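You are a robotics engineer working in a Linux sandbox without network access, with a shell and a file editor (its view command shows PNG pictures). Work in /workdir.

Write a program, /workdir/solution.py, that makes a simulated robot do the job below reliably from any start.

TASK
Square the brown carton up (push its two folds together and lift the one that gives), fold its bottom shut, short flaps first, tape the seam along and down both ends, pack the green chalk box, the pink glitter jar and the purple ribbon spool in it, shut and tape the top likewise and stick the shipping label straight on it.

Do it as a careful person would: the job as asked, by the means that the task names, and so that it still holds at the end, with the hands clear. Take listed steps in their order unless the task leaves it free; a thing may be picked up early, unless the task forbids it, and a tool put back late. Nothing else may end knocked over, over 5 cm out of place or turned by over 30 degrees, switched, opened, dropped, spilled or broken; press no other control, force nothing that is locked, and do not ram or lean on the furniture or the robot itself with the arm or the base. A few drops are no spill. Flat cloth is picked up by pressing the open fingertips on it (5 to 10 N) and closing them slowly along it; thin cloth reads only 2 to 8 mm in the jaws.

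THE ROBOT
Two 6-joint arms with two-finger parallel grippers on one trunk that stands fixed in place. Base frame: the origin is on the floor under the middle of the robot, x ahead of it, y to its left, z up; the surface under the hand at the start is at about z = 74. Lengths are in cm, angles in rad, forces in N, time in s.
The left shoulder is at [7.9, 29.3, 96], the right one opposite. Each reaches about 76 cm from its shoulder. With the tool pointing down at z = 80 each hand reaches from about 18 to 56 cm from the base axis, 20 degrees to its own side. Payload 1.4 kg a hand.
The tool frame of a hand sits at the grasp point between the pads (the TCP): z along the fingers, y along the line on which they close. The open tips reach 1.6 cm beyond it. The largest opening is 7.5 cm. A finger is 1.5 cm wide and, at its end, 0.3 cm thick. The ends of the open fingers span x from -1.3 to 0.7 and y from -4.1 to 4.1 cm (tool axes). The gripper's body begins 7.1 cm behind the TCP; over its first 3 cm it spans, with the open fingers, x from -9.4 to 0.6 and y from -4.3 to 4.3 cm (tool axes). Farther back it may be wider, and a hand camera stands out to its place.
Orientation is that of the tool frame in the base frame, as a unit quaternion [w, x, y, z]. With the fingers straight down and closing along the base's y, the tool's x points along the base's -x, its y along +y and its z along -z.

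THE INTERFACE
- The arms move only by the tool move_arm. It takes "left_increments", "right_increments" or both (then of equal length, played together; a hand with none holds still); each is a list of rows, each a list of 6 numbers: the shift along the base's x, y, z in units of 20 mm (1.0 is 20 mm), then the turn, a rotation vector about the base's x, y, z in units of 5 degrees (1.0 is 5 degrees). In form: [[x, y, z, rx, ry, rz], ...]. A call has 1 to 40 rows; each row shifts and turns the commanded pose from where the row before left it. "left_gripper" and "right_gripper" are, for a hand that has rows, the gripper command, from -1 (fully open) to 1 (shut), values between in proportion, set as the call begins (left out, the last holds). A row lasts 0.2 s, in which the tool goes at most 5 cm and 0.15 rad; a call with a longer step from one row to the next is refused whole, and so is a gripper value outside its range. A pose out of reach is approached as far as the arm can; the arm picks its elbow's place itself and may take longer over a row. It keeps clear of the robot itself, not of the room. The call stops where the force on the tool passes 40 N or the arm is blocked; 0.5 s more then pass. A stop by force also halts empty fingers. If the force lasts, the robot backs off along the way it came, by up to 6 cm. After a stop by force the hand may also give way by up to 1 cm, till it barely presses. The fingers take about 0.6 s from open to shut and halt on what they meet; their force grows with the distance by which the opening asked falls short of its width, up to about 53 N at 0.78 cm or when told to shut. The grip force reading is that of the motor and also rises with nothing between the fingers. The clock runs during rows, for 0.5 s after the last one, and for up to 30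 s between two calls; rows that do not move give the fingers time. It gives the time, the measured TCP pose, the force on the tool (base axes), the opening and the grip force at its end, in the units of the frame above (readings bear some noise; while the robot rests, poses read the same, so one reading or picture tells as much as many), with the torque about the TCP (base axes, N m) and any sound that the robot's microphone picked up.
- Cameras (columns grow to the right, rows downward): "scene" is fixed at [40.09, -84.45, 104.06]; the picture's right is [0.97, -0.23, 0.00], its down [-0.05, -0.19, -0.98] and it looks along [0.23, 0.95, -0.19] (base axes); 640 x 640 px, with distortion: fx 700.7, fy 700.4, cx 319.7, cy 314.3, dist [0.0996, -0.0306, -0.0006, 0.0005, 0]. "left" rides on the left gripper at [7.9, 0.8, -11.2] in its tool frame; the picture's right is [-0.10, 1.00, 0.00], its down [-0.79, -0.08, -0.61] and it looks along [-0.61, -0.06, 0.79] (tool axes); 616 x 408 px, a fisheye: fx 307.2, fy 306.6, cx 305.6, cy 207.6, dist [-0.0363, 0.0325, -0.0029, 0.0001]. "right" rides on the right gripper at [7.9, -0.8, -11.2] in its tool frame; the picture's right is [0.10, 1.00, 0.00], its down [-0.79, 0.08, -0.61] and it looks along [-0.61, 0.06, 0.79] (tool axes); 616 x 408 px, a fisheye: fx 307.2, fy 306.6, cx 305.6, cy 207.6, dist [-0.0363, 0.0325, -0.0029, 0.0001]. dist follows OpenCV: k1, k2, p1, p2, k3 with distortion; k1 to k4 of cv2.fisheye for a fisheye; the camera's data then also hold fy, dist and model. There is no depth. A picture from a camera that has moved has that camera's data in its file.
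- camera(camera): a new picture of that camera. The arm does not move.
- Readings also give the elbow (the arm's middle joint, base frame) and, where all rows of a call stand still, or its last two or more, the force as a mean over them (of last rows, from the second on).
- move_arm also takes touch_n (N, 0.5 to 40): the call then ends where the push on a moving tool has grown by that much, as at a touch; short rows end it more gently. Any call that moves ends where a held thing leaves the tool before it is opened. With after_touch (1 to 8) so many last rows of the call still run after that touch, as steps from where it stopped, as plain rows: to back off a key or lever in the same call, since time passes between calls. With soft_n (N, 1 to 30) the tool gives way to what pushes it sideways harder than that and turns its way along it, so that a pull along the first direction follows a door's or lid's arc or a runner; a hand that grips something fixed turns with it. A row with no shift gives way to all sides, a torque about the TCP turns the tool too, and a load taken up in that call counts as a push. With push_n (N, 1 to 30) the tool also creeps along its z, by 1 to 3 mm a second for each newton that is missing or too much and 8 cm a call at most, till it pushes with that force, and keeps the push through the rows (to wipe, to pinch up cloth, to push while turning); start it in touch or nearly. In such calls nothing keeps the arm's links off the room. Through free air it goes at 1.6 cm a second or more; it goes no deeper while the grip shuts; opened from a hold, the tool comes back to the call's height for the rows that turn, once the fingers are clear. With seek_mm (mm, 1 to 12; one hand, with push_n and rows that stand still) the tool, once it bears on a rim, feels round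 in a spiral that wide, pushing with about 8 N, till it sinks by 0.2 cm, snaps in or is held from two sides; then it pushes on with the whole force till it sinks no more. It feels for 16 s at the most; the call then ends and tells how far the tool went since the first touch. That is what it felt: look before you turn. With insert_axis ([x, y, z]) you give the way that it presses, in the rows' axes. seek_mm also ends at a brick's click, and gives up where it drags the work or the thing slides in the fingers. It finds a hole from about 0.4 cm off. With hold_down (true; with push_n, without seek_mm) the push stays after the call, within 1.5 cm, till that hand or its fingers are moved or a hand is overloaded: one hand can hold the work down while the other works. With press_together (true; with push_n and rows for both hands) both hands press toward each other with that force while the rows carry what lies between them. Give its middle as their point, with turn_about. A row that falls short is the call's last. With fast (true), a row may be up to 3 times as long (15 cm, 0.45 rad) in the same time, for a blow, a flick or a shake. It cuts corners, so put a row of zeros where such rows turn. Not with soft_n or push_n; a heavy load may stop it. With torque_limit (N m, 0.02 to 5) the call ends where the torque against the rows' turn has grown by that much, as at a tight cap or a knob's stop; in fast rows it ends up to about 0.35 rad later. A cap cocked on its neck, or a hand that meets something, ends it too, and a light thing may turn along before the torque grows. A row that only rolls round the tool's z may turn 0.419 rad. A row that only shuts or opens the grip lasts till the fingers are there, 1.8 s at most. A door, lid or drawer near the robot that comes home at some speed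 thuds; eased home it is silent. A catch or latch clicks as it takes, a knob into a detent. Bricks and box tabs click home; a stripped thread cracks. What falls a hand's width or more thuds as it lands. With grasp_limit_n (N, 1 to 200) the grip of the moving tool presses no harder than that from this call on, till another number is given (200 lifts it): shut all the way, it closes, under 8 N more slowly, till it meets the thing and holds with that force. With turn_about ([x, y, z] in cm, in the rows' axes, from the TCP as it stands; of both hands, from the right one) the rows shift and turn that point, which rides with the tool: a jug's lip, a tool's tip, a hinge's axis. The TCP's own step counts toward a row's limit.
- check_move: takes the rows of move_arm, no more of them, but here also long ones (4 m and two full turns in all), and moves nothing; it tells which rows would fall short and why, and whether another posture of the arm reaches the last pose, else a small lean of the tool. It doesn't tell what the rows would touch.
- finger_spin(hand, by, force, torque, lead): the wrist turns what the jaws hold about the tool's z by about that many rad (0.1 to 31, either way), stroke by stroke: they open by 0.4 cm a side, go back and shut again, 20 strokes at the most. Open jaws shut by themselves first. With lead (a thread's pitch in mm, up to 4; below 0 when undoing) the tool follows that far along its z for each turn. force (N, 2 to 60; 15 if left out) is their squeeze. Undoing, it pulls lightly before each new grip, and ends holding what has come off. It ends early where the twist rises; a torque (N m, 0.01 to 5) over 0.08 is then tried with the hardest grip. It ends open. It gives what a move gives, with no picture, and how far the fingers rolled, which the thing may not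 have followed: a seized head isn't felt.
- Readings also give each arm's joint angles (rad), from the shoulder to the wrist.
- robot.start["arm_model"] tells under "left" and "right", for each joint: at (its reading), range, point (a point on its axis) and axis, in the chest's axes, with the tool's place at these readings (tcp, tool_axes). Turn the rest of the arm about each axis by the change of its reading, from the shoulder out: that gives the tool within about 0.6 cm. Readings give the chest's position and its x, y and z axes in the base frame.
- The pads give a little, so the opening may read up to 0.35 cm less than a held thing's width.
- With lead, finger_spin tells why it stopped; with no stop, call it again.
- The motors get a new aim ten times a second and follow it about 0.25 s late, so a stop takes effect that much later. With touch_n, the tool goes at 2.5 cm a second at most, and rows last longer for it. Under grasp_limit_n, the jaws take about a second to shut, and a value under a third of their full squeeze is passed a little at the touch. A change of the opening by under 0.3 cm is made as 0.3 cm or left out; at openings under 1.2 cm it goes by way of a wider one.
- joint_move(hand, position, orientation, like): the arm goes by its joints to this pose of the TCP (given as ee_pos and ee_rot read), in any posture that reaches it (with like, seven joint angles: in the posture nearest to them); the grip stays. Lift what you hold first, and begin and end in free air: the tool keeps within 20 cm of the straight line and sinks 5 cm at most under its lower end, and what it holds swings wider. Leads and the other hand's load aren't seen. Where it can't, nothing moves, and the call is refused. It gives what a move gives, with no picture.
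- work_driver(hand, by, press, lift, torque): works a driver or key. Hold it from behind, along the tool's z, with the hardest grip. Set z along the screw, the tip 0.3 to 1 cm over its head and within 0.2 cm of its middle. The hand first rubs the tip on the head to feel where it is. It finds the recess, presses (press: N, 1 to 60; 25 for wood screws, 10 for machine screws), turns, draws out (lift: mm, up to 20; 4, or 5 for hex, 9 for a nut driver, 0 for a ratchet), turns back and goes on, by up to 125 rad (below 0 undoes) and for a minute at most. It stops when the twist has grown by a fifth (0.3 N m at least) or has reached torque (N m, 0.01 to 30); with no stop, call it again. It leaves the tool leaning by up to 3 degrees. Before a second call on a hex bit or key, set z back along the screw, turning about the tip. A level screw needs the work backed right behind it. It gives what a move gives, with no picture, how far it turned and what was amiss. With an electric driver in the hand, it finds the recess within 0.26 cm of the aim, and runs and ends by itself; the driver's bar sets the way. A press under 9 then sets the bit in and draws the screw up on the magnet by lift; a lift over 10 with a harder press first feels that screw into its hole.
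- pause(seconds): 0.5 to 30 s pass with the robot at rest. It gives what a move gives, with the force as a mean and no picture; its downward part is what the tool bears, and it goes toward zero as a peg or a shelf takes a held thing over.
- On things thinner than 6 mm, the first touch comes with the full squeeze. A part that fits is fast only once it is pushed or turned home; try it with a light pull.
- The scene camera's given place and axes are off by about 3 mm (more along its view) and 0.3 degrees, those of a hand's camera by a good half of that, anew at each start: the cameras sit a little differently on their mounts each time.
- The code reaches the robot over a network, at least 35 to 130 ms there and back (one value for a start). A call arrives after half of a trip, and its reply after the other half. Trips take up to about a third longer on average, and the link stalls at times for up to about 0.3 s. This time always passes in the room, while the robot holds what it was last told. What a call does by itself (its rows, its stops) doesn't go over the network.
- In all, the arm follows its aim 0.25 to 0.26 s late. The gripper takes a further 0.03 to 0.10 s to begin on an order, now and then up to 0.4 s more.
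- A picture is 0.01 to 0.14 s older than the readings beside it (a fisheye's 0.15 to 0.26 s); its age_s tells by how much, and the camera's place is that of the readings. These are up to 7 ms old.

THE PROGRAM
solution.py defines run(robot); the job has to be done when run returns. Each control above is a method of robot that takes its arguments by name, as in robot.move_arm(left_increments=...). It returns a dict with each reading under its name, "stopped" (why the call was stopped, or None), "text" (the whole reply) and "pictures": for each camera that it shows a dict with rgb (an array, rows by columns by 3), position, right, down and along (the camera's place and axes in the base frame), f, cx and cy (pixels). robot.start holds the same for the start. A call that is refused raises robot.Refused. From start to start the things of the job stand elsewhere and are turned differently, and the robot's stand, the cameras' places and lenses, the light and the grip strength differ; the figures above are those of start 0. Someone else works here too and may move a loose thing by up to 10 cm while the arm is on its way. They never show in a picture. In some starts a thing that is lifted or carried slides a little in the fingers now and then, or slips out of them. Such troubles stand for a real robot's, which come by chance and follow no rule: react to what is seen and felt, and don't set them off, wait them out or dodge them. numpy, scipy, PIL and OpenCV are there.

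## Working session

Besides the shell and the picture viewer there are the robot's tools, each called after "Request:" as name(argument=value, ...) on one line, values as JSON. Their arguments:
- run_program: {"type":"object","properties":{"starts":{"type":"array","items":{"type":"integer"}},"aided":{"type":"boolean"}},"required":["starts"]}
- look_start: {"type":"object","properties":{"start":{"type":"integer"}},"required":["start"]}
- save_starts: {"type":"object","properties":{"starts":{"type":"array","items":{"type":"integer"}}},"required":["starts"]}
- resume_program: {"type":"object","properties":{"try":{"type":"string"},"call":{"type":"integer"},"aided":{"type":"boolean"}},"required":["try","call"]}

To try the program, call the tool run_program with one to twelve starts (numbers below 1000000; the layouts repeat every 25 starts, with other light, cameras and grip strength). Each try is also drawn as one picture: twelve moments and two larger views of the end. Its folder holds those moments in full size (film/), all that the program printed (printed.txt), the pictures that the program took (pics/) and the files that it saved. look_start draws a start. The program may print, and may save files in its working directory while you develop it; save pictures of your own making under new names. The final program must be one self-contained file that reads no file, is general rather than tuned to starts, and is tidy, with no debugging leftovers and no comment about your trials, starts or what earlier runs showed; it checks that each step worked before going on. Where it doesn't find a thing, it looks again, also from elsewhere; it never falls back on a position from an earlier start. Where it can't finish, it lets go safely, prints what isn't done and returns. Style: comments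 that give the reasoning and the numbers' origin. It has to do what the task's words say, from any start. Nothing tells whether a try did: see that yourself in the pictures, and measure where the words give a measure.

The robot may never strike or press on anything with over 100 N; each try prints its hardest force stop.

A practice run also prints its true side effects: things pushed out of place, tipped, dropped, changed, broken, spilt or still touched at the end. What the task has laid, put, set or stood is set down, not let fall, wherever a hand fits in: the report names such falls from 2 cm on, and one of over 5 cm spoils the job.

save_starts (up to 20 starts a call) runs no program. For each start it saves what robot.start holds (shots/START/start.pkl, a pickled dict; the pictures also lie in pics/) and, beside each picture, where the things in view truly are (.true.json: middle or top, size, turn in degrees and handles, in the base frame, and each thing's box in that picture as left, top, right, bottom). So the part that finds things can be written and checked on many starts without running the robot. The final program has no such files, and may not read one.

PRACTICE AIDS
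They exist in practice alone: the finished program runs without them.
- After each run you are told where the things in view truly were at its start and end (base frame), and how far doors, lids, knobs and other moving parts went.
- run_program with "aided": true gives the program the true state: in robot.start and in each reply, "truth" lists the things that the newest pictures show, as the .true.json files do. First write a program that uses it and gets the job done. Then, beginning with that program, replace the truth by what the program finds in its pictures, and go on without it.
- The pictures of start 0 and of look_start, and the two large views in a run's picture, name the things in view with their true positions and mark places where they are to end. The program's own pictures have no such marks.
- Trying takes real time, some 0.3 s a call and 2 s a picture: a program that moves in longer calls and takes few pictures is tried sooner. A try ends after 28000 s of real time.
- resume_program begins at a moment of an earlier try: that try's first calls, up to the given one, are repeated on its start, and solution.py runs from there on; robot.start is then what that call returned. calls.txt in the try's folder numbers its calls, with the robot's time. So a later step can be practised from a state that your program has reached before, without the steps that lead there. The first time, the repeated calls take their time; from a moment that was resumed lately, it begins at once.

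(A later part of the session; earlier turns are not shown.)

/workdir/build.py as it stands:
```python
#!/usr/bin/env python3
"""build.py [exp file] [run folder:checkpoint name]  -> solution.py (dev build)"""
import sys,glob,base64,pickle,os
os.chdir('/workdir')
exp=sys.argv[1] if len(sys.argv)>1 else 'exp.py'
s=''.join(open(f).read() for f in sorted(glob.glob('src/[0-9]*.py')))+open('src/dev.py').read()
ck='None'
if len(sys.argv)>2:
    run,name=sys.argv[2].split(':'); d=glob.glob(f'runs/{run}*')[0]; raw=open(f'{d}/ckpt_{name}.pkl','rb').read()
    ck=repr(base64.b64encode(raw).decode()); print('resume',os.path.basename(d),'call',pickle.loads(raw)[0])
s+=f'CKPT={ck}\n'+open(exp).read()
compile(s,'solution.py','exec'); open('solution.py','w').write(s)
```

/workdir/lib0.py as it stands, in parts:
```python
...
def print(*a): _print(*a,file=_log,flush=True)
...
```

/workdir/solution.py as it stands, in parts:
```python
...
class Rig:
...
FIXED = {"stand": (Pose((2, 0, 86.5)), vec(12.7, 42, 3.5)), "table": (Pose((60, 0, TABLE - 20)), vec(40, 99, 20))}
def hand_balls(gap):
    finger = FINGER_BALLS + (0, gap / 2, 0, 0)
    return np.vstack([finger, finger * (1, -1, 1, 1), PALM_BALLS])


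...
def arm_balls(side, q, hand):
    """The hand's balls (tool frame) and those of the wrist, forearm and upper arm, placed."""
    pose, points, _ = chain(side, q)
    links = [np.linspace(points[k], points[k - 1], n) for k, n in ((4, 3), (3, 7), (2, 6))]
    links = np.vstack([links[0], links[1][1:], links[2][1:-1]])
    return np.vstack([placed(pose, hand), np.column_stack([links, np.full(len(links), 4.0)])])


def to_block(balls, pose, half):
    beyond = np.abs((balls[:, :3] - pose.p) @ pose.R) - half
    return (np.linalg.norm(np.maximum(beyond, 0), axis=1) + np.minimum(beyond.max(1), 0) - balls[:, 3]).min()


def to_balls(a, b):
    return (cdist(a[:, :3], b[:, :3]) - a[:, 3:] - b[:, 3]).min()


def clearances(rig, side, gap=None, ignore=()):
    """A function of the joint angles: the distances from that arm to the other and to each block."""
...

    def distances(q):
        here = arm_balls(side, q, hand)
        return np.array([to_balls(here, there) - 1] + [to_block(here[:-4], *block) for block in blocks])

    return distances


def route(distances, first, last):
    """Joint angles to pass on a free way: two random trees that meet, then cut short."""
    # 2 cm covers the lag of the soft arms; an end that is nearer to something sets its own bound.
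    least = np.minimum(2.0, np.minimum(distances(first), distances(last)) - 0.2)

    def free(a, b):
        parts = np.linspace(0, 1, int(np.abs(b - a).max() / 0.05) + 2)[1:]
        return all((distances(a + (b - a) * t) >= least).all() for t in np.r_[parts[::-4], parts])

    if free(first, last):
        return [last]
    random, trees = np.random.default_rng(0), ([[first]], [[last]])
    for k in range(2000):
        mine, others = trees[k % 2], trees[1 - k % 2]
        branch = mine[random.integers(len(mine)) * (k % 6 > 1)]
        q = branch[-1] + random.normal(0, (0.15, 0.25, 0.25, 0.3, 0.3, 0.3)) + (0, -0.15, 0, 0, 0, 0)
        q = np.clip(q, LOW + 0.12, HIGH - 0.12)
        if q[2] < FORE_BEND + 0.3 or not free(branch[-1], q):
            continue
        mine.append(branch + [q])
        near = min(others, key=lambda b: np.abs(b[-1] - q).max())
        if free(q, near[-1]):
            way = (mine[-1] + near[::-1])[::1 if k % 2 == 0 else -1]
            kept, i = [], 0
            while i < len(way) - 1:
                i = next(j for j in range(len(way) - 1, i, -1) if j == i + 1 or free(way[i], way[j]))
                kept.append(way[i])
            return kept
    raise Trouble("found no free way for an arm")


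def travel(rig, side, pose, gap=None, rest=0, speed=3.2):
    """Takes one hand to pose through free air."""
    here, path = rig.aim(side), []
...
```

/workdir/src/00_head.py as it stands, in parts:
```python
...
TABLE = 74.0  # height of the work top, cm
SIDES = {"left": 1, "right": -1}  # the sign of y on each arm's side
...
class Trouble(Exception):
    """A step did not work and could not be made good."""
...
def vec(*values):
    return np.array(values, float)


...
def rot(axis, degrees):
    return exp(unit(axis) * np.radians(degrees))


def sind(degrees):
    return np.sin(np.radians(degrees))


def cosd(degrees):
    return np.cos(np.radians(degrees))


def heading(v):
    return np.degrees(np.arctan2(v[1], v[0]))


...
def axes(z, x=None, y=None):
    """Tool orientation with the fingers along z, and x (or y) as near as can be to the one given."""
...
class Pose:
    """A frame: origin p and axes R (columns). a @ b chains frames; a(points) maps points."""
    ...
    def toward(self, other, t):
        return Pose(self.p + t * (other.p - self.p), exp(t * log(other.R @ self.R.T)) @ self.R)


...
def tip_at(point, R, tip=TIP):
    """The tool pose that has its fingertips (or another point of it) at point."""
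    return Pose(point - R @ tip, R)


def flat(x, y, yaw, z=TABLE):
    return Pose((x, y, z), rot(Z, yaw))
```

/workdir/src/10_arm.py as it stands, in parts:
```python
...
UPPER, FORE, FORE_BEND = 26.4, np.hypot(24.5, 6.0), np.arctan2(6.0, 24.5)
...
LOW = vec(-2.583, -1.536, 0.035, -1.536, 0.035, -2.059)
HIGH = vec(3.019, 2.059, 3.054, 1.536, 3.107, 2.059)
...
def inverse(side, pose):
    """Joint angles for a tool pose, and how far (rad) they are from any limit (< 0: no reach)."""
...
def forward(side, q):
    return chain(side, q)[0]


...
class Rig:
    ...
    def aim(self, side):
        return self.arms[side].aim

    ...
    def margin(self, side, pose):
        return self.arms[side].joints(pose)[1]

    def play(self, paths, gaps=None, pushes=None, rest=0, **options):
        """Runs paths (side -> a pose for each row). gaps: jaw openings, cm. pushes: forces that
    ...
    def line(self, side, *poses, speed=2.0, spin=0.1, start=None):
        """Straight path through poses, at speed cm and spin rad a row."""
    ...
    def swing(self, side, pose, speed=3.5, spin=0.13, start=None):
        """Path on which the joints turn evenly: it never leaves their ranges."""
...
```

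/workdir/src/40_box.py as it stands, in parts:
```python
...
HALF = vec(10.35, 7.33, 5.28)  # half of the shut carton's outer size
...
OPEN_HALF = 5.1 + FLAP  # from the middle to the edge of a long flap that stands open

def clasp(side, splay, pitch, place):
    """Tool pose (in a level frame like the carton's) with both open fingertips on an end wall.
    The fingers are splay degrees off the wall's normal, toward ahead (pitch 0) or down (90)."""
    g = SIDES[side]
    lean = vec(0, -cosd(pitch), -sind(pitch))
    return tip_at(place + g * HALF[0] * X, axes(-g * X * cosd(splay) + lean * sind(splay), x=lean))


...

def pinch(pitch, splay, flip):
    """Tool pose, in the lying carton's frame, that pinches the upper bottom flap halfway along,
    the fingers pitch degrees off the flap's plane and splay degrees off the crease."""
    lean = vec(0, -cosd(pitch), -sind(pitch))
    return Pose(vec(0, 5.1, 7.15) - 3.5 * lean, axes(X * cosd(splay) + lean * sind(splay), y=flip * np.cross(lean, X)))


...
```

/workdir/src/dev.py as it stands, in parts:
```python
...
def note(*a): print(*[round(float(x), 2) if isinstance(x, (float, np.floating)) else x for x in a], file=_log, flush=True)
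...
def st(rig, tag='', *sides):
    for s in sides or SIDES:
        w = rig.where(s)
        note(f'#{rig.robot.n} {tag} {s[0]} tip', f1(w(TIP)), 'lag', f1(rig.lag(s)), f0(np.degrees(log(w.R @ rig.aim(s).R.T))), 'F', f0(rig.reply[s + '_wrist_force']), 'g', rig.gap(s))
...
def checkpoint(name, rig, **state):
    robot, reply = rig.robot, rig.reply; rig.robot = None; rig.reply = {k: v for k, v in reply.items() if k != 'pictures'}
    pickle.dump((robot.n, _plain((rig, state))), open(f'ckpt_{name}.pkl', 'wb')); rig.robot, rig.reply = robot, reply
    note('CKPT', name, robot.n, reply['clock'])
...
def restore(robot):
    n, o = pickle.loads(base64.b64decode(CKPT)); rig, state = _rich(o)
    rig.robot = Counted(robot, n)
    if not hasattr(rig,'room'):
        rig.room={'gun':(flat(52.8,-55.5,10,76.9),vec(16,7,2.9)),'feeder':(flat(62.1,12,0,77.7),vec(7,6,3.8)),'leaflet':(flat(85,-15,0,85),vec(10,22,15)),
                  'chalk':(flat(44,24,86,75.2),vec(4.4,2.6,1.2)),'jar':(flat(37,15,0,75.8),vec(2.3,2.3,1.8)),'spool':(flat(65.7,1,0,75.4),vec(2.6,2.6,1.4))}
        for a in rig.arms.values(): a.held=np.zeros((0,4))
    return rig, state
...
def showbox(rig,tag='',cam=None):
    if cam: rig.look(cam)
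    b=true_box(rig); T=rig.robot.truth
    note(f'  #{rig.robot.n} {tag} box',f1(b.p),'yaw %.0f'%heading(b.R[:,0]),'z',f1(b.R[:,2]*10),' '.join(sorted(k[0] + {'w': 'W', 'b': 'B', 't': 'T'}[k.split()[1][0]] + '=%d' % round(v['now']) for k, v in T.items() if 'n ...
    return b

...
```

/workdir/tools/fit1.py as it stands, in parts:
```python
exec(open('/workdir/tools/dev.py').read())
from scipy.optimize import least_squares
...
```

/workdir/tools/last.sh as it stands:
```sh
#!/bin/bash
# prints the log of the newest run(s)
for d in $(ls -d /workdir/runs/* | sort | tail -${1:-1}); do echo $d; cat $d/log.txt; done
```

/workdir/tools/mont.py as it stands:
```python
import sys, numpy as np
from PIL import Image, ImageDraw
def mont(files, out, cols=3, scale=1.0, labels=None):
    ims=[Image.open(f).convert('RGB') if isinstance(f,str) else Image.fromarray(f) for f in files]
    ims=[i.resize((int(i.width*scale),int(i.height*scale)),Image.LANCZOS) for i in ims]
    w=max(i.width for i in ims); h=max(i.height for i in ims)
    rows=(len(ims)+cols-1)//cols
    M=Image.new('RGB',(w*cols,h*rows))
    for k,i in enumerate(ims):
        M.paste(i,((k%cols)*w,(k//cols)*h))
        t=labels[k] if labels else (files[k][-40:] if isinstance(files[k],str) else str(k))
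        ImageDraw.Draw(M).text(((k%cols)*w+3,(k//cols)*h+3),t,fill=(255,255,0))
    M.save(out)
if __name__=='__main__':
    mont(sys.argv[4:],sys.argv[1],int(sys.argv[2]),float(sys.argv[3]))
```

View /workdir/view/a.png

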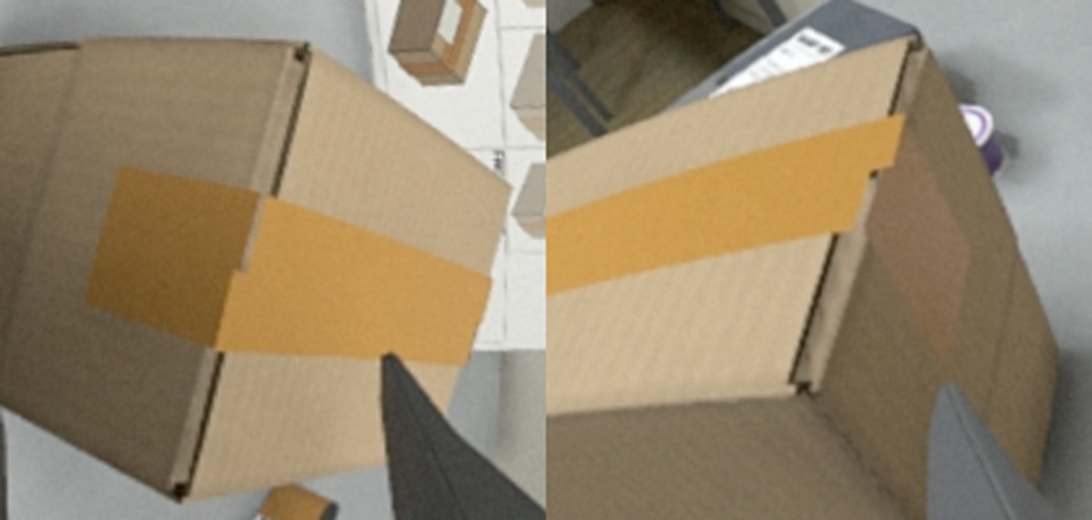

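```bash
cd /workdir && python3 - <<'EOF'
s=open('/workdir/src/15_room.py').read()
s=s[:s.index('    def distances(q):')]+'''    def distances(q):
        here = arm_balls(side, q, hand)
        # The wrist stays well ahead of the turret's axis and of the robot: else the posture flips.
        wrist = here[len(hand):len(hand) + 3, :2] - (6, 30 * SIDES[side])
        ahead = min((wrist @ (np.cos(q[0]), -SIDES[side] * np.sin(q[0]))).min() - 9, wrist[0, 0])
        return np.array([ahead, to_balls(here, there) - 1] + [to_block(here[:-4], *block) for block in blocks])

    return distances


def route(distances, first, last, raised):
    """Joint angles to pass on a free way: straight, else over the top by way of the raised
    postures (one list for each end), else where two random trees meet."""
    # 2 cm covers the lag of the soft arms; an end that is nearer to something sets its own bound.
    least = np.minimum(2.0, np.minimum(distances(first), distances(last)) - 0.2)

    def free(a, b):
        parts = np.linspace(0, 1, int(np.abs(b - a).max() / 0.05) + 2)[1:]
        return all((distances(a + (b - a) * t) >= least).all() for t in np.r_[parts[::-4], parts])

    trees = [[[end]] + [[end, q] for q in ups if free(end, q)] for end, ups in zip((first, last), raised)]
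    ways = sorted((a + b[::-1] for a in trees[0] for b in trees[1]), key=lambda way: np.abs(np.diff(way, axis=0)).sum())
    for way in ways:
        if all(free(a, b) for a, b in zip(way, way[1:])):
            return way[1:]
    random = np.random.default_rng(0)
    for k in range(2000):
        mine, others = trees[k % 2], trees[1 - k % 2]
        branch = mine[random.integers(len(mine))]
        q = branch[-1] + random.normal(0, (0.15, 0.2, 0.2, 0.25, 0.25, 0.25)) + 0.15 * (others[0][0] - branch[-1])
        q = np.clip(q, LOW + 0.12, HIGH - 0.12)
        if q[2] < FORE_BEND + 0.3 or not free(branch[-1], q):
            continue
        mine.append(branch + [q])
        near = min(others, key=lambda b: np.abs(b[-1] - q).max())
        if free(q, near[-1]):
            way = (mine[-1] + near[::-1])[::1 if k % 2 == 0 else -1]
            kept, i = [], 0
            while i < len(way) - 1:
                i = next(j for j in range(len(way) - 1, i, -1) if j == i + 1 or free(way[i], way[j]))
                kept.append(way[i])
            return kept
    raise Trouble("found no free way for an arm")


def travel(rig, side, pose, gap=None, rest=0, speed=3.2):
    """Takes one hand to pose through free air."""
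    def raised(pose):
        q = inverse(side, pose)[0]
        ups = [inverse(side, pose + rise * Z) for rise in (4, 8, 14, 20)]
        return [up for up, margin in ups if margin > 0.1] + [q - (0, tilt, 0, 0, 0, 0) for tilt in (0.25, 0.5)]

    here, path = rig.aim(side), []
    for q in route(clearances(rig, side, gap), inverse(side, here)[0], inverse(side, pose)[0], (raised(here), raised(pose))):
        path += rig.swing(side, forward(side, q), speed=speed, start=path[-1] if path else here)
    return rig.play({side: path}, {side: gap}, rest=rest)
'''
open('/workdir/src/15_room.py','w').write(s)
s=open('/workdir/src/40_box.py').read()
a,b=s.index('def clasp'),s.index('def pinch(')
s=s[:a]+'''def quarter_turn(rig, start, end, ys, zs, place, squeeze=8.0):
    """Lifts the carton between the hands by its end walls, turns it a quarter turn about its x,
    top away from the robot, and sets it down. start, end: level frames over its middle; ys, zs:
    its extent in them at first; place: (y, z) at which it is held. The open left fingers turn
    it; the right fingertip is a pivot."""
    corners = np.array([(0, y, z) for y in ys for z in zs])
    way = []
    for t in np.linspace(0, 1, 29):
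        pose = start.toward(end, t) @ Pose(R=rot(X, 90 * np.clip(1.2 * t - 0.1, 0, 1)))
        way.append(pose + (TABLE + 2.0 * min(1, 6 * t, 6 * (1 - t)) - pose(corners)[:, 2].min()) * Z)
    lean = vec(0, -cosd(45), -sind(45))
    turner = tip_at(vec(HALF[0], *place), axes(-X * cosd(30) + lean * sind(30), x=lean), vec(-1.3, 0, 1.6))
    pivot = start.R @ axes(X * cosd(48) + lean * sind(48), x=np.cross(X, lean) * -1)

    def at(side, pose, out=0.0, up=0.0):
        if side == "left":
            return pose @ (turner + out * X) + up * Z
        return tip_at(pose(vec(-HALF[0] - 0.2 - out, *place)), pivot) + up * Z

    def inward(pose):
        return {side: -g * squeeze * pose.R[:, 0] for side, g in SIDES.items()}

    note({side:np.array([rig.margin(side,at(side,p)) for p in way[::7]]) for side in SIDES}, pivot)
    travel(rig, "left", at("left", way[0], 3), gap=6.5)
    travel(rig, "right", at("right", way[0], 3), gap=0)
    rig.play({side: rig.line(side, at(side, way[0], -0.4), speed=0.5) for side in SIDES}); st(rig,'touch')
    rig.play({side: [at(side, way[0])] * 3 for side in SIDES}, pushes=inward(way[0])); st(rig,'squeeze'); showbox(rig)
    for a,b in ((1,5),(5,15),(15,25),(25,29)):
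        rig.play({side: [at(side, pose) for pose in way[a:b]] for side in SIDES}, pushes=inward(way[b-1])); st(rig,str(b)); showbox(rig)
    rig.play({side: [at(side, way[-1])] * 3 for side in SIDES}, pushes=dict.fromkeys(SIDES, np.zeros(3)))
    rig.play({side: rig.line(side, at(side, way[-1], 3), speed=0.7) for side in SIDES})
    return way[-1]


'''+s[b:]
open('/workdir/src/40_box.py','w').write(s)
exec(open('/workdir/tools/dev.py').read())
lean = vec(0, -cosd(45), -sind(45)); print(np.cross(X,lean)*-1)
EOF
cat > exp.py <<'EOF'
def experiment(robot):
    rig,S=restore(robot)
    b=showbox(rig,'','scene'); A=flat(*b.p[:2],heading(b.R[:,0]),86.1); W=flat(48,-14,132)
    rig.room['carton']=(A+-3.4*Z,vec(HALF[0],HALF[1],8.7))
    quarter_turn(rig,A,W@Pose((0,-2,0)),(-HALF[1],HALF[1]),(-OPEN_HALF,HALF[2]),(0,-0.5))
    b=showbox(rig,'lying','scene'); A=flat(*b.p[:2],heading(b.R[:,0]),81.3)
    rig.room['carton']=(A@Pose((0,3.4,0)),vec(HALF[0],8.7,HALF[1]))
    checkpoint('lying',rig,**S)
    quarter_turn(rig,A,W,(-HALF[2],OPEN_HALF),(-HALF[1],HALF[1]),(1.5,0))
    b=showbox(rig,'upright','scene')
    checkpoint('upright',rig,**S)
EOF
./build.py exp.py 046:taped
```

```text
[-0.   -0.71  0.71]
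resume 046_start8 call 182
```

```bash
cd /workdir && sed -i 's/x=np.cross(X, lean) \* -1)/x=np.cross(X, lean))/; s/ for side in SIDES}, pivot)/ for side in SIDES})/' src/40_box.py && ./build.py exp.py 046:taped
```

```text
resume 046_start8 call 182
```

Request:
resume_program(try="046_start8", call=182, aided=true)

```text
start 8: the program ran to its end; ended at 389 s after 10 calls; force stops 0; side effects: prize carton left bottom is still touched; picture: runs/047_start8/film.png
truly, at the start (base frame, cm): brown carton middle [47.0, -15.0, 74.2], turned -90.0 degrees; green chalk box middle [43.2, 24.5, 75.2], turned 86.0 degrees; brown carton inside top [42.5, -15.0, 81.3], turned -90.0 degrees; pink glitter jar middle [36.2, 15.4, 75.8], turned -156.0 degrees; purple ribbon spool middle [64.9, 1.5, 75.4], turned -24.0 degrees; shipping label middle [58.8, 12.5, 81.5], turned -90.0 degrees; brown carton left bottom flap middle [38.8, -12.0, 74.8], turned to 0.0 degrees (shut 90.0, open 0.0); brown carton front bottom flap middle [38.4, -15.0, 74.2], turned to 0.0 degrees (shut 90.0, open 0.0); brown carton left wall middle [47.0, -12.0, 74.8], turned to 2.0 degrees (shut 90.0, open 0.0); brown carton back bottom flap middle [38.4, -29.0, 75.1], turned to 0.0 degrees (shut 90.0, open 0.0); brown carton back wall middle [47.0, -29.0, 75.1], turned to 178.0 degrees (shut 90.0, open 0.0); brown carton left top flap middle [55.2, -12.0, 74.8], turned to 0.0 degrees (shut 90.0, open 0.0); label feeder middle [62.1, 12.5, 77.7], turned -90.0 degrees; brown carton front top flap middle [55.6, -15.0, 74.2], turned to 0.0 degrees (shut 90.0, open 0.0); brown carton back top flap middle [55.6, -29.0, 75.1], turned to 0.0 degrees (shut 90.0, open 0.0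)
truly, at the end (base frame, cm): brown carton middle [42.9, -22.1, 86.1], turned -32.0 degrees; green chalk box middle [43.2, 24.5, 75.2], turned 86.0 degrees; brown carton inside top [46.7, -16.0, 90.6], turned -32.0 degrees; pink glitter jar middle [36.2, 15.4, 75.8], turned -156.0 degrees; purple ribbon spool middle [64.9, 1.5, 75.4], turned -24.0 degrees; shipping label middle [58.8, 12.5, 81.5], turned -90.0 degrees; brown carton right top flap middle [55.5, -21.5, 77.9], turned to 1.3 degrees (shut 90.0, open 0.0); brown carton right wall middle [55.6, -21.5, 86.1], turned to 87.3 degrees (shut 90.0, open 0.0); brown carton left bottom flap middle [41.2, -12.8, 90.8], turned to 89.9 degrees (shut 90.0, open 0.0); brown carton left wall middle [38.3, -10.8, 86.1], turned to 87.3 degrees (shut 90.0, open 0.0); brown carton back bottom flap middle [49.1, -13.2, 91.2], turned to 90.3 degrees (shut 90.0, open 0.0); brown carton back wall middle [51.0, -10.2, 86.1], turned to 92.7 degrees (shut 90.0, open 0.0); brown carton right bottom flap middle [52.7, -19.5, 90.8], turned to 90.3 degrees (shut 90.0, open 0.0); brown carton front bottom flap middle [44.8, -19.1, 91.2], turned to 90.3 degrees (shut 90.0, open 0.0); brown carton left top flap middle [38.6, -11.0, 77.9], turned to 6.2 degrees (shut 90.0, open 0.0); brown carton back top flap middle [51.0, -10.2, 77.5], turned to 0.0 degrees (shut 90.0, open 0.0)
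truly, parts that move: brown carton left bottom flap turns from 90 (shut) to 0 (open) degrees: 0 at the start, 0 to 90.3 on the way, 89.9 at the end; brown carton front bottom flap turns from 90 (shut) to 0 (open) degrees: 0 at the start, 0 to 90.4 on the way, 90.3 at the end; brown carton left wall turns from 90 (shut) to 0 (open) degrees: 2 at the start, 2 to 87.3 on the way, 87.3 at the end; brown carton back bottom flap turns from 90 (shut) to 0 (open) degrees: 0 at the start, 0 to 90.4 on the way, 90.3 at the end; brown carton back wall turns from 90 (shut) to 0 (open) degrees: 178 at the start, 92.7 to 178 on the way, 92.7 at the end; brown carton left top flap turns from 90 (shut) to 0 (open) degrees: 0 at the start, 0 to 6.3 on the way, 6.2 at the end; brown carton front top flap turns from 90 (shut) to 0 (open) degrees: 0 at the start, 0 to 1.1 on the way, 1.1 at the end; brown carton back top flap turns from 90 (shut) to 0 (open) degrees: 0 at the start, 0 to 1.6 on the way, 0 at the end
```

```bash
cd /workdir && tools/last.sh | sed 's/np.float64//g; s/ [a-z][BTW]=[-0-9]*//g' | cut -c1-200
```

```text
/workdir/runs/047_start8
  #183  box 48.5 -13.0 86.1 yaw 139 z 0.0 -0.0 -10.0
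{'left': array([0.87, 0.91, 0.91, 0.88, 0.76]), 'right': array([-0.48, -0.55, -0.55, -0.49, -0.42])}
  !! margin 184 right -0.27 [-0.09  1.31  0.46  1.8   0.57 -1.54]
  !! margin 185 right -0.45 [-0.05  1.4   0.24  1.87  0.56 -1.48]
#186 touch l tip 40.9 -5.1 84.6 lag -0.1 0.4 -0.3 (-1 -1 1) F (-2 2 1) g 6.5
#186 touch r tip 58.8 -20.1 83.5 lag 2.7 -0.4 -2.1 (-1 -20 0) F (6 -1 -2) g 0.0
  !! margin 186 right -0.48 [-0.06  1.4   0.24  1.88  0.56 -1.49]
#187 squeeze l tip 41.0 -7.0 86.2 lag 0.2 -1.7 1.4 (-7 -2 -2) F (0 1 -2) g 6.51
#187 squeeze r tip 59.1 -18.7 82.8 lag 2.7 1.2 -2.8 (1 -21 0) F (4 -2 0) g 0.0
  #187  box 49.0 -14.0 86.2 yaw 145 z -0.0 0.0 -10.0
  !! margin 187 right -0.53 [-0.06  1.36  0.24  1.93  0.56 -1.49]
#188 5 l tip 41.4 -6.9 88.7 lag 0.5 -1.8 1.5 (-6 -3 -1) F (0 -1 -2) g 6.51
#188 5 r tip 59.5 -18.8 84.7 lag 3.1 1.3 -3.4 (1 -23 1) F (-4 1 -2) g 0.0
  #188  box 49.2 -14.3 87.8 yaw 142 z -1.5 -1.2 -9.8
  !! margin 188 right -0.56 [-0.06  1.34  0.24  1.97  0.56 -1.5 ]
#189 15 l tip 43.0 -7.3 92.4 lag 2.0 -1.9 4.1 (-7 -7 1) F (-1 1 1) g 6.5
#189 15 r tip 59.3 -18.9 86.1 lag 3.0 1.6 -3.3 (0 -24 1) F (-3 0 0) g 0.0
  #189  box 47.8 -16.0 86.1 yaw 151 z 0.0 0.0 -10.0
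  !! margin 189 right -0.55 [-0.07  1.35  0.24  1.96  0.56 -1.51]
#190 25 l tip 43.6 -7.1 88.8 lag 2.6 -1.7 5.3 (-7 -10 1) F (-6 3 4) g 6.53
#190 25 r tip 58.8 -19.1 82.0 lag 2.6 1.6 -2.3 (1 -20 1) F (2 0 3) g 0.0
  #190  box 47.7 -16.0 86.1 yaw 150 z 0.0 0.0 -10.0
  !! margin 190 right -0.44 [-0.07  1.45  0.24  1.86  0.56 -1.51]
#191 29 l tip 44.4 -7.5 88.3 lag 3.1 -2.1 7.7 (-9 -14 1) F (-5 2 8) g 6.62
#191 29 r tip 58.4 -19.4 79.3 lag 2.2 1.4 -2.0 (1 -18 0) F (7 -2 4) g 0.0
  #191  box 48.0 -16.4 86.1 yaw 149 z 0.0 0.0 -10.0
  !! margin 191 right -0.42 [-0.07  1.48  0.24  1.83  0.56 -1.52]
  STOP 192 stopped in row 3 (left hand): the arm was blocked; the commanded pose is now the measured one
TROUBLE stopped in row 3 (left hand): the arm was blocked; the commanded pose is now the measured one
```

```bash
cd /workdir && python3 - <<'EOF'
exec(open('/workdir/tools/dev.py').read())
def way_(start,end,ys,zs):
    corners = np.array([(0, y, z) for y in ys for z in zs]); way = []
    for t in np.linspace(0, 1, 29):
        pose = start.toward(end, t) @ Pose(R=rot(X, 90 * np.clip(1.2 * t - 0.1, 0, 1)))
        way.append(pose + (TABLE + 2.0 * min(1, 6 * t, 6 * (1 - t)) - pose(corners)[:, 2].min()) * Z)
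    return way
for h,c in ((133,(46,-13)),(139,(48.5,-13)),(125,(46,-13))):
  A=flat(*c,h)
  for ys,zs,place in (((-7.33,7.33),(-12.1,5.28),(0,-0.5)),((-5.28,12.1),(-7.33,7.33),(1.8,0))):
    way=way_(A,A,ys,zs); blk=lambda p:(p@Pose((0,np.mean(ys),np.mean(zs))),vec(10.35,np.ptp(ys)/2,np.ptp(zs)/2))
    lean = vec(0, -cosd(45), -sind(45)); o=[]
    turner = tip_at(vec(HALF[0], *place), axes(-X * cosd(27) + lean * sind(27), x=lean), vec(-1.3, 0, 1.6))
    for p in way[::2]:
        q,m=inverse('left',p@turner); B=arm_balls('left',q,hand_balls(5.5)); o.append([m,to_block(B[:-4],*FIXED['stand']),to_block(B[:-4],*FIXED['table']),to_block(B[20:],*blk(p))])
    s=[f'L {np.min(o,0)}']
    for sp,pi in ((70,35),(70,50),(75,50)):
      lean = vec(0, -cosd(pi), -sind(pi)); R=A.R@axes(X*cosd(sp)+lean*sind(sp),x=X); o=[]
      for p in way[::2]:
        q,m=inverse('right',tip_at(p(vec(-HALF[0],*place)),R,vec(.7,0,1.6))); B=arm_balls('right',q,hand_balls(0)); o.append([m,to_block(B[20:],*blk(p))])
      s.append(f'R{sp},{pi} {np.min(o,0)}')
    print(h,place,*s)
EOF
```

```text
133 (0, -0.5) L [0.43 3.95 3.46 3.31] R70,35 [0.58 0.1 ] R70,50 [0.56 2.59] R75,50 [0.74 1.88]
133 (1.8, 0) L [0.43 0.48 3.21 3.17] R70,35 [0.57 1.06] R70,50 [0.69 1.06] R75,50 [0.84 0.76]
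139 (0, -0.5) L [0.42 4.98 3.46 3.31] R70,35 [0.38 0.1 ] R70,50 [0.06 2.59] R75,50 [0.26 1.88]
139 (1.8, 0) L [0.42 1.86 3.21 3.17] R70,35 [0.46 1.06] R70,50 [0.17 1.06] R75,50 [0.38 0.76]
125 (0, -0.5) L [0.51 4.72 3.46 3.31] R70,35 [0.62 0.1 ] R70,50 [0.81 2.59] R75,50 [0.88 1.88]
125 (1.8, 0) L [0.35 1.53 3.21 3.17] R70,35 [0.61 1.06] R70,50 [0.8  1.06] R75,50 [0.87 0.76]
```

```bash
cd /workdir && python3 - <<'EOF'
s=open('/workdir/src/40_box.py').read()
a,b=s.index("    lean = vec(0, -cosd(45)"),s.index("    def inward(pose):")
s=s[:a]+'''    lean = vec(0, -cosd(41), -sind(41))
    turner = tip_at(vec(HALF[0], *place), axes(-X * cosd(27) + lean * sind(27), x=lean), vec(-1.3, 0, 1.6))
    pivot = axes(X * cosd(74) + vec(0, -cosd(46), -sind(46)) * sind(74), x=X)

    def at(side, pose, out=0.0):
        if side == "left":
            return pose @ (turner + out * X)
        return tip_at(pose(vec(-HALF[0] - out, *place)), rot(Z, heading(pose.R[:, 0])) @ pivot, vec(0.7, 0, 1.6))

'''+s[b:]
s=s.replace("gap=6.5)","gap=5.5)")
open('/workdir/src/40_box.py','w').write(s)
EOF
./build.py exp.py 046:taped
```

```text
resume 046_start8 call 182
```

Request:
resume_program(try="046_start8", call=182, aided=true)

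```text
start 8: the program ran to its end; ended at 404 s after 21 calls; force stops 0; side effects: prize carton front top is still touched; picture: runs/048_start8/film.png
truly, at the start (base frame, cm): brown carton middle [47.0, -15.0, 74.2], turned -90.0 degrees; green chalk box middle [43.2, 24.5, 75.2], turned 86.0 degrees; brown carton inside top [42.5, -15.0, 81.3], turned -90.0 degrees; pink glitter jar middle [36.2, 15.4, 75.8], turned -156.0 degrees; purple ribbon spool middle [64.9, 1.5, 75.4], turned -24.0 degrees; shipping label middle [58.8, 12.5, 81.5], turned -90.0 degrees; brown carton left bottom flap middle [38.8, -12.0, 74.8], turned to 0.0 degrees (shut 90.0, open 0.0); brown carton front bottom flap middle [38.4, -15.0, 74.2], turned to 0.0 degrees (shut 90.0, open 0.0); brown carton left wall middle [47.0, -12.0, 74.8], turned to 2.0 degrees (shut 90.0, open 0.0); brown carton back bottom flap middle [38.4, -29.0, 75.1], turned to 0.0 degrees (shut 90.0, open 0.0); brown carton back wall middle [47.0, -29.0, 75.1], turned to 178.0 degrees (shut 90.0, open 0.0); brown carton left top flap middle [55.2, -12.0, 74.8], turned to 0.0 degrees (shut 90.0, open 0.0); label feeder middle [62.1, 12.5, 77.7], turned -90.0 degrees; brown carton front top flap middle [55.6, -15.0, 74.2], turned to 0.0 degrees (shut 90.0, open 0.0); brown carton back top flap middle [55.6, -29.0, 75.1], turned to 0.0 degrees (shut 90.0, open 0.0)
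truly, at the end (base frame, cm): brown carton middle [59.2, -5.0, 88.5], turned -46.0 degrees; green chalk box middle [43.2, 24.5, 75.2], turned 86.0 degrees; brown carton inside top [62.4, -1.9, 81.4], turned -46.0 degrees; pink glitter jar middle [36.2, 15.4, 75.8], turned -156.0 degrees; shipping label middle [58.8, 12.5, 81.5], turned -90.0 degrees; brown carton right top flap middle [60.6, -18.2, 81.4], turned to 1.9 degrees (shut 90.0, open 0.0); brown carton left top flap middle [46.7, -3.9, 81.3], turned to 6.0 degrees (shut 90.0, open 0.0); brown carton front top flap middle [53.0, -11.0, 88.4], turned to 1.9 degrees (shut 90.0, open 0.0); brown carton back top flap middle [53.5, -11.5, 74.2], turned to 1.1 degrees (shut 90.0, open 0.0); brown carton left wall middle [52.3, 2.1, 81.3], turned to 87.3 degrees (shut 90.0, open 0.0); brown carton right wall middle [66.5, -12.5, 81.4], turned to 87.3 degrees (shut 90.0, open 0.0); brown carton back wall middle [59.6, -5.4, 74.2], turned to 92.7 degrees (shut 90.0, open 0.0); brown carton left bottom flap middle [58.1, 2.8, 81.5], turned to 89.9 degrees (shut 90.0, open 0.0); brown carton right bottom flap middle [67.4, -6.7, 81.2], turned to 89.9 degrees (shut 90.0, open 0.0); brown carton front bottom flap middle [62.8, -1.4, 85.0], turned to 90.2 degrees (shut 90.0, open 0.0); brown carton back bottom flap middle [63.3, -1.9, 77.7], turned to 90.2 degrees (shut 90.0, open 0.0)
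truly, parts that move: brown carton left bottom flap turns from 90 (shut) to 0 (open) degrees: 0 at the start, 0 to 90 on the way, 89.9 at the end; brown carton front bottom flap turns from 90 (shut) to 0 (open) degrees: 0 at the start, 0 to 90.3 on the way, 90.2 at the end; brown carton left wall turns from 90 (shut) to 0 (open) degrees: 2 at the start, 2 to 87.3 on the way, 87.3 at the end; brown carton back bottom flap turns from 90 (shut) to 0 (open) degrees: 0 at the start, 0 to 90.3 on the way, 90.2 at the end; brown carton back wall turns from 90 (shut) to 0 (open) degrees: 178 at the start, 92.7 to 178 on the way, 92.7 at the end; brown carton left top flap turns from 90 (shut) to 0 (open) degrees: 0 at the start, 0 to 11.8 on the way, 6 at the end; brown carton front top flap turns from 90 (shut) to 0 (open) degrees: 0 at the start, 0 to 2.6 on the way, 1.9 at the end; brown carton back top flap turns from 90 (shut) to 0 (open) degrees: 0 at the start, 0 to 2.9 on the way, 1.1 at the end
```

```bash
cd /workdir && tools/last.sh | sed 's/np.float64//g; s/ [a-z][BTW]=[-0-9]*//g' | cut -c1-200
```

```text
/workdir/runs/048_start8
  #183  box 48.5 -13.0 86.1 yaw 139 z 0.0 -0.0 -10.0
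{'left': array([0.75, 0.86, 0.86, 0.84, 0.68]), 'right': array([0.64, 0.57, 0.62, 0.73, 0.74])}
#186 touch l tip 40.9 -5.1 84.5 lag -0.2 0.4 -0.4 (-1 -1 1) F (-3 2 2) g 5.54
#186 touch r tip 56.9 -20.3 85.1 lag 0.2 -0.4 -0.4 (0 -1 0) F (11 -2 -2) g 0.0
#187 squeeze l tip 40.6 -5.3 84.3 lag -0.3 -0.1 -0.6 (-1 -1 0) F (-3 3 -4) g 5.54
#187 squeeze r tip 56.7 -20.1 85.7 lag -0.2 0.1 0.2 (1 1 1) F (7 -4 1) g 0.0
  #187  box 48.2 -12.6 86.4 yaw 142 z 0.1 -0.1 -10.0
#188 5 l tip 40.7 -5.2 86.8 lag -0.3 -0.1 -0.5 (-1 -1 0) F (-3 0 -4) g 5.54
#188 5 r tip 56.8 -20.2 87.6 lag -0.1 0.2 -0.3 (1 1 1) F (4 -4 -2) g 0.0
  #188  box 48.4 -12.5 86.2 yaw 142 z 0.0 -0.0 -10.0
#189 15 l tip 41.2 -5.7 89.1 lag 0.2 -0.3 0.8 (-2 -2 1) F (-7 5 0) g 5.54
#189 15 r tip 57.0 -21.0 88.8 lag 0.2 -0.3 -0.4 (0 0 0) F (9 -5 -1) g 0.0
  #189  box 49.1 -12.8 86.2 yaw 139 z -0.0 0.0 -10.0
#190 25 l tip 41.3 -5.3 83.4 lag 0.2 0.2 0.0 (0 -1 1) F (-8 6 2) g 5.54
#190 25 r tip 56.5 -21.0 84.0 lag -0.1 0.0 -0.1 (0 0 0) F (7 -5 1) g 0.0
  #190  box 49.1 -12.4 86.1 yaw 136 z -0.0 -0.0 -10.0
#191 29 l tip 41.4 -5.3 80.7 lag 0.1 0.1 0.2 (0 -1 1) F (-8 7 2) g 5.54
#191 29 r tip 56.4 -21.0 81.0 lag -0.3 0.1 -0.2 (0 0 1) F (1 -4 1) g 0.0
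  #191  box 49.1 -12.5 86.5 yaw 136 z -0.3 0.2 -10.0
  #194 lying box 48.8 -12.5 86.1 yaw 137 z -0.0 -0.0 -10.0
CKPT lying 194 385.8
{'left': array([0.59, 0.83, 0.81, 0.82, 0.64]), 'right': array([0.72, 0.72, 0.72, 0.73, 0.73])}
#197 touch l tip 40.6 -5.5 80.4 lag -0.1 0.3 -0.2 (-1 -1 1) F (-2 2 3) g 5.54
#197 touch r tip 55.9 -21.2 80.8 lag 0.1 -0.4 -0.3 (0 0 0) F (7 -2 -1) g 0.0
#198 squeeze l tip 40.3 -5.5 80.5 lag -0.1 0.1 -0.2 (-2 -1 1) F (-4 5 -3) g 5.54
#198 squeeze r tip 55.6 -21.0 81.3 lag -0.5 0.1 0.1 (1 1 1) F (3 -4 1) g 0.0
  #198  box 48.2 -12.3 86.5 yaw 136 z -0.0 -0.0 -10.0
#199 5 l tip 40.4 -5.8 83.3 lag 0.1 -0.1 0.3 (-2 -2 1) F (-3 0 -6) g 5.54
#199 5 r tip 55.5 -21.3 83.2 lag -0.3 0.0 -0.4 (0 1 0) F (9 -5 -3) g 0.0
  #199  box 48.9 -12.1 88.7 yaw 137 z -1.2 -0.5 -9.9
#200 15 l tip 41.9 -8.1 89.2 lag 1.8 -1.9 4.3 (-8 -7 1) F (2 -2 -2) g 5.54
#200 15 r tip 52.5 -19.5 85.5 lag -3.1 2.3 -0.3 (4 8 2) F (6 -2 -1) g 0.0
  #200  box 58.2 -4.9 81.4 yaw 134 z -7.2 -6.9 0.0
#201 25 l tip 43.4 -8.2 89.2 lag 3.2 -1.9 6.8 (-8 -12 3) F (-4 1 6) g 5.51
#201 25 r tip 52.4 -19.4 83.0 lag -3.2 2.6 -0.1 (5 8 3) F (0 0 2) g 0.0
  #201  box 59.2 -5.4 81.6 yaw 134 z -7.2 -6.9 -0.5
#202 29 l tip 44.3 -8.5 89.3 lag 4.1 -2.2 9.3 (-11 -16 3) F (-5 3 8) g 5.49
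#202 29 r tip 52.2 -19.5 80.5 lag -3.4 2.7 -0.1 (5 8 3) F (1 0 2) g 0.0
  #202  box 60.1 -5.9 81.6 yaw 134 z -7.2 -6.9 -0.5
  STOP 203 stopped in row 3 (left hand): the arm was blocked (hand on something outside); the commanded pose is now the measured one
TROUBLE stopped in row 3 (left hand): the arm was blocked (hand on something outside); the commanded pose is
```

```bash
cd /workdir && python3 - <<'EOF'
s=open('/workdir/src/40_box.py').read()
s=s.replace("def at(side, pose, out=0.0):\n        if side","def at(side, pose, out=-0.3):\n        if side").replace("at(side, way[0], -0.4), speed=0.5","at(side, way[0]), speed=0.5").replace("squeeze=8.0","squeeze=10.0")
s=s.replace("np.clip(1.2 * t - 0.1, 0, 1)","np.clip(1.3 * t - 0.17, 0, 1)")
s=s.replace("st(rig,str(b)); showbox(rig)\n    rig.play({side: [at(side, way[-1])] * 3","st(rig,str(b)); B=showbox(rig)\n        if np.linalg.norm(B.p-way[b-1].p)>3: raise Trouble('lost')\n    rig.play({side: [at(side, way[-1])] * 3")
open('/workdir/src/40_box.py','w').write(s)
EOF
./build.py exp.py 046:taped
```

```text
resume 046_start8 call 182
```

Request:
resume_program(try="046_start8", call=182, aided=true)

```text
start 8: the program ran to its end; ended at 379 s after 7 calls; force stops 0; side effects: prize carton right is still touched; prize carton left is still touched; picture: runs/049_start8/film.png
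truly, at the start (base frame, cm): brown carton middle [47.0, -15.0, 74.2], turned -90.0 degrees; green chalk box middle [43.2, 24.5, 75.2], turned 86.0 degrees; brown carton inside top [42.5, -15.0, 81.3], turned -90.0 degrees; pink glitter jar middle [36.2, 15.4, 75.8], turned -156.0 degrees; purple ribbon spool middle [64.9, 1.5, 75.4], turned -24.0 degrees; shipping label middle [58.8, 12.5, 81.5], turned -90.0 degrees; brown carton left bottom flap middle [38.8, -12.0, 74.8], turned to 0.0 degrees (shut 90.0, open 0.0); brown carton front bottom flap middle [38.4, -15.0, 74.2], turned to 0.0 degrees (shut 90.0, open 0.0); brown carton left wall middle [47.0, -12.0, 74.8], turned to 2.0 degrees (shut 90.0, open 0.0); brown carton back bottom flap middle [38.4, -29.0, 75.1], turned to 0.0 degrees (shut 90.0, open 0.0); brown carton back wall middle [47.0, -29.0, 75.1], turned to 178.0 degrees (shut 90.0, open 0.0); brown carton left top flap middle [55.2, -12.0, 74.8], turned to 0.0 degrees (shut 90.0, open 0.0); label feeder middle [62.1, 12.5, 77.7], turned -90.0 degrees; brown carton front top flap middle [55.6, -15.0, 74.2], turned to 0.0 degrees (shut 90.0, open 0.0); brown carton back top flap middle [55.6, -29.0, 75.1], turned to 0.0 degrees (shut 90.0, open 0.0)
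truly, at the end (base frame, cm): brown carton middle [43.6, -18.0, 86.1], turned -39.0 degrees; green chalk box middle [43.2, 24.5, 75.2], turned 86.0 degrees; brown carton inside top [48.1, -12.5, 90.6], turned -39.0 degrees; pink glitter jar middle [36.2, 15.4, 75.8], turned -156.0 degrees; purple ribbon spool middle [64.9, 1.5, 75.4], turned -24.0 degrees; shipping label middle [58.8, 12.5, 81.5], turned -90.0 degrees; brown carton left wall middle [40.5, -6.2, 86.1], turned to 87.3 degrees (shut 90.0, open 0.0); brown carton right wall middle [56.3, -19.1, 86.1], turned to 87.3 degrees (shut 90.0, open 0.0); brown carton right bottom flap middle [53.6, -16.7, 90.8], turned to 90.2 degrees (shut 90.0, open 0.0); brown carton left bottom flap middle [43.2, -8.6, 90.8], turned to 90.0 degrees (shut 90.0, open 0.0); brown carton front bottom flap middle [45.9, -15.2, 91.2], turned to 90.3 degrees (shut 90.0, open 0.0); brown carton back bottom flap middle [50.9, -10.1, 91.2], turned to 90.3 degrees (shut 90.0, open 0.0); brown carton right top flap middle [56.3, -19.1, 77.9], turned to -0.0 degrees (shut 90.0, open 0.0); brown carton left top flap middle [40.8, -6.5, 77.9], turned to 6.2 degrees (shut 90.0, open 0.0); brown carton back wall middle [53.2, -7.3, 86.1], turned to 92.7 degrees (shut 90.0, open 0.0); brown carton front top flap middle [43.7, -18.0, 77.5], turned to 1.1 degrees (shut 90.0, open 0.0)
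truly, parts that move: brown carton left bottom flap turns from 90 (shut) to 0 (open) degrees: 0 at the start, 0 to 90 on the way, 90 at the end; brown carton front bottom flap turns from 90 (shut) to 0 (open) degrees: 0 at the start, 0 to 90.3 on the way, 90.3 at the end; brown carton left wall turns from 90 (shut) to 0 (open) degrees: 2 at the start, 2 to 87.3 on the way, 87.3 at the end; brown carton back bottom flap turns from 90 (shut) to 0 (open) degrees: 0 at the start, 0 to 90.3 on the way, 90.3 at the end; brown carton back wall turns from 90 (shut) to 0 (open) degrees: 178 at the start, 92.7 to 178 on the way, 92.7 at the end; brown carton left top flap turns from 90 (shut) to 0 (open) degrees: 0 at the start, 0 to 6.2 on the way, 6.2 at the end; brown carton front top flap turns from 90 (shut) to 0 (open) degrees: 0 at the start, 0 to 1.1 on the way, 1.1 at the end; brown carton back top flap turns from 90 (shut) to 0 (open) degrees: 0 at the start, 0 to 1.6 on the way, 1.2 at the end
```

```bash
cd /workdir && tools/last.sh | sed 's/np.float64//g; s/ [a-z][BTW]=[-0-9]*//g' | cut -c1-200
```

```text
/workdir/runs/049_start8
  #183  box 48.5 -13.0 86.1 yaw 139 z 0.0 -0.0 -10.0
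{'left': array([0.76, 0.88, 0.87, 0.85, 0.69]), 'right': array([0.66, 0.6 , 0.64, 0.73, 0.74])}
#186 touch l tip 40.9 -5.0 84.6 lag -0.2 0.4 -0.3 (-1 -1 1) F (-2 3 1) g 5.54
#186 touch r tip 56.9 -20.3 85.0 lag 0.1 -0.3 -0.4 (0 0 0) F (8 -1 -1) g 0.0
#187 squeeze l tip 40.8 -5.1 84.3 lag -0.3 0.3 -0.6 (0 0 0) F (-8 8 -4) g 5.54
#187 squeeze r tip 56.9 -20.5 85.1 lag 0.1 -0.5 -0.3 (0 0 0) F (6 -6 0) g 0.0
  #187  box 48.4 -12.5 86.5 yaw 141 z 0.3 -0.1 -10.0
#188 5 l tip 41.0 -5.0 86.0 lag -0.3 0.3 -0.8 (-1 -1 0) F (-5 2 -5) g 5.54
#188 5 r tip 56.9 -20.3 87.2 lag 0.2 -0.2 -0.1 (0 0 0) F (12 -7 -1) g 0.0
  #188  box 48.5 -12.5 88.2 yaw 140 z 0.1 -0.3 -10.0
#189 15 l tip 41.3 -6.0 89.6 lag 0.1 -0.5 1.2 (-2 -2 1) F (-7 3 0) g 5.54
#189 15 r tip 57.3 -21.2 88.9 lag 0.7 -0.6 -0.4 (-1 -1 0) F (13 -8 0) g 0.0
  #189  box 49.2 -13.1 86.1 yaw 140 z -0.0 -0.0 -10.0
TROUBLE lost
```

```bash
cd /workdir && sed -i 's/for a,b in ((1,5),(5,15),(15,25),(25,29)):/for a,b in zip(range(1,28,2),range(3,30,2)):/' src/40_box.py && sed -i "s/; st(rig,str(b)); B=showbox(rig)/; B=true_box(rig); W=way[b-1]; note(b,'off',f1((B.p-W.p)@W.R),'rot',f0(np.degrees(log(B.R@true_box0.T@W.R.T@way[0].R))@W.R),[(f1(rig.lag(s)@start.R),f0(rig.reply[s+'_wrist_force']@start.R)) for s in SIDES],'tips',[f1((B.inv()@rig.where('left'))(vec(-1.3,y,1.6))) for y in (-2.9,2.9)],f1((B.inv()@rig.where('right'))(vec(.7,0,1.6))))/" src/40_box.py && sed -i "s/^    for a,b in zip(range(1,28,2)/    true_box0=true_box(rig).R\n&/" src/40_box.py && ./build.py exp.py 046:taped
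```

```text
resume 046_start8 call 182
```

Request:
resume_program(try="046_start8", call=182, aided=true)

```text
start 8: the program ran to its end; ended at 379 s after 9 calls; force stops 0; side effects: prize carton right is still touched; prize carton left is still touched; picture: runs/050_start8/film.png
truly, at the start (base frame, cm): brown carton middle [47.0, -15.0, 74.2], turned -90.0 degrees; green chalk box middle [43.2, 24.5, 75.2], turned 86.0 degrees; brown carton inside top [42.5, -15.0, 81.3], turned -90.0 degrees; pink glitter jar middle [36.2, 15.4, 75.8], turned -156.0 degrees; purple ribbon spool middle [64.9, 1.5, 75.4], turned -24.0 degrees; shipping label middle [58.8, 12.5, 81.5], turned -90.0 degrees; brown carton left bottom flap middle [38.8, -12.0, 74.8], turned to 0.0 degrees (shut 90.0, open 0.0); brown carton front bottom flap middle [38.4, -15.0, 74.2], turned to 0.0 degrees (shut 90.0, open 0.0); brown carton left wall middle [47.0, -12.0, 74.8], turned to 2.0 degrees (shut 90.0, open 0.0); brown carton back bottom flap middle [38.4, -29.0, 75.1], turned to 0.0 degrees (shut 90.0, open 0.0); brown carton back wall middle [47.0, -29.0, 75.1], turned to 178.0 degrees (shut 90.0, open 0.0); brown carton left top flap middle [55.2, -12.0, 74.8], turned to 0.0 degrees (shut 90.0, open 0.0); label feeder middle [62.1, 12.5, 77.7], turned -90.0 degrees; brown carton front top flap middle [55.6, -15.0, 74.2], turned to 0.0 degrees (shut 90.0, open 0.0); brown carton back top flap middle [55.6, -29.0, 75.1], turned to 0.0 degrees (shut 90.0, open 0.0)
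truly, at the end (base frame, cm): brown carton middle [43.5, -17.7, 86.1], turned -38.0 degrees; green chalk box middle [43.2, 24.5, 75.2], turned 86.0 degrees; brown carton inside top [47.8, -12.0, 90.6], turned -38.0 degrees; pink glitter jar middle [36.2, 15.4, 75.8], turned -156.0 degrees; purple ribbon spool middle [64.9, 1.5, 75.4], turned -24.0 degrees; shipping label middle [58.8, 12.5, 81.5], turned -90.0 degrees; brown carton left wall middle [40.0, -6.0, 86.1], turned to 87.3 degrees (shut 90.0, open 0.0); brown carton right wall middle [56.2, -18.4, 86.1], turned to 87.3 degrees (shut 90.0, open 0.0); brown carton right bottom flap middle [53.4, -16.1, 90.8], turned to 90.2 degrees (shut 90.0, open 0.0); brown carton left bottom flap middle [42.8, -8.3, 90.8], turned to 90.0 degrees (shut 90.0, open 0.0); brown carton front bottom flap middle [45.6, -14.9, 91.2], turned to 90.3 degrees (shut 90.0, open 0.0); brown carton left top flap middle [40.3, -6.2, 77.9], turned to 6.2 degrees (shut 90.0, open 0.0); brown carton back bottom flap middle [50.6, -9.5, 91.2], turned to 90.3 degrees (shut 90.0, open 0.0); brown carton right top flap middle [56.1, -18.4, 77.9], turned to -0.0 degrees (shut 90.0, open 0.0); brown carton back wall middle [52.7, -6.7, 86.1], turned to 92.7 degrees (shut 90.0, open 0.0); brown carton front top flap middle [43.5, -17.6, 77.5], turned to 1.4 degrees (shut 90.0, open 0.0)
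truly, parts that move: brown carton left bottom flap turns from 90 (shut) to 0 (open) degrees: 0 at the start, 0 to 90 on the way, 90 at the end; brown carton front bottom flap turns from 90 (shut) to 0 (open) degrees: 0 at the start, 0 to 90.3 on the way, 90.3 at the end; brown carton left wall turns from 90 (shut) to 0 (open) degrees: 2 at the start, 2 to 87.3 on the way, 87.3 at the end; brown carton back bottom flap turns from 90 (shut) to 0 (open) degrees: 0 at the start, 0 to 90.3 on the way, 90.3 at the end; brown carton back wall turns from 90 (shut) to 0 (open) degrees: 178 at the start, 92.7 to 178 on the way, 92.7 at the end; brown carton left top flap turns from 90 (shut) to 0 (open) degrees: 0 at the start, 0 to 6.2 on the way, 6.2 at the end; brown carton front top flap turns from 90 (shut) to 0 (open) degrees: 0 at the start, 0 to 1.4 on the way, 1.4 at the end; brown carton back top flap turns from 90 (shut) to 0 (open) degrees: 0 at the start, 0 to 1.6 on the way, 1.2 at the end
```

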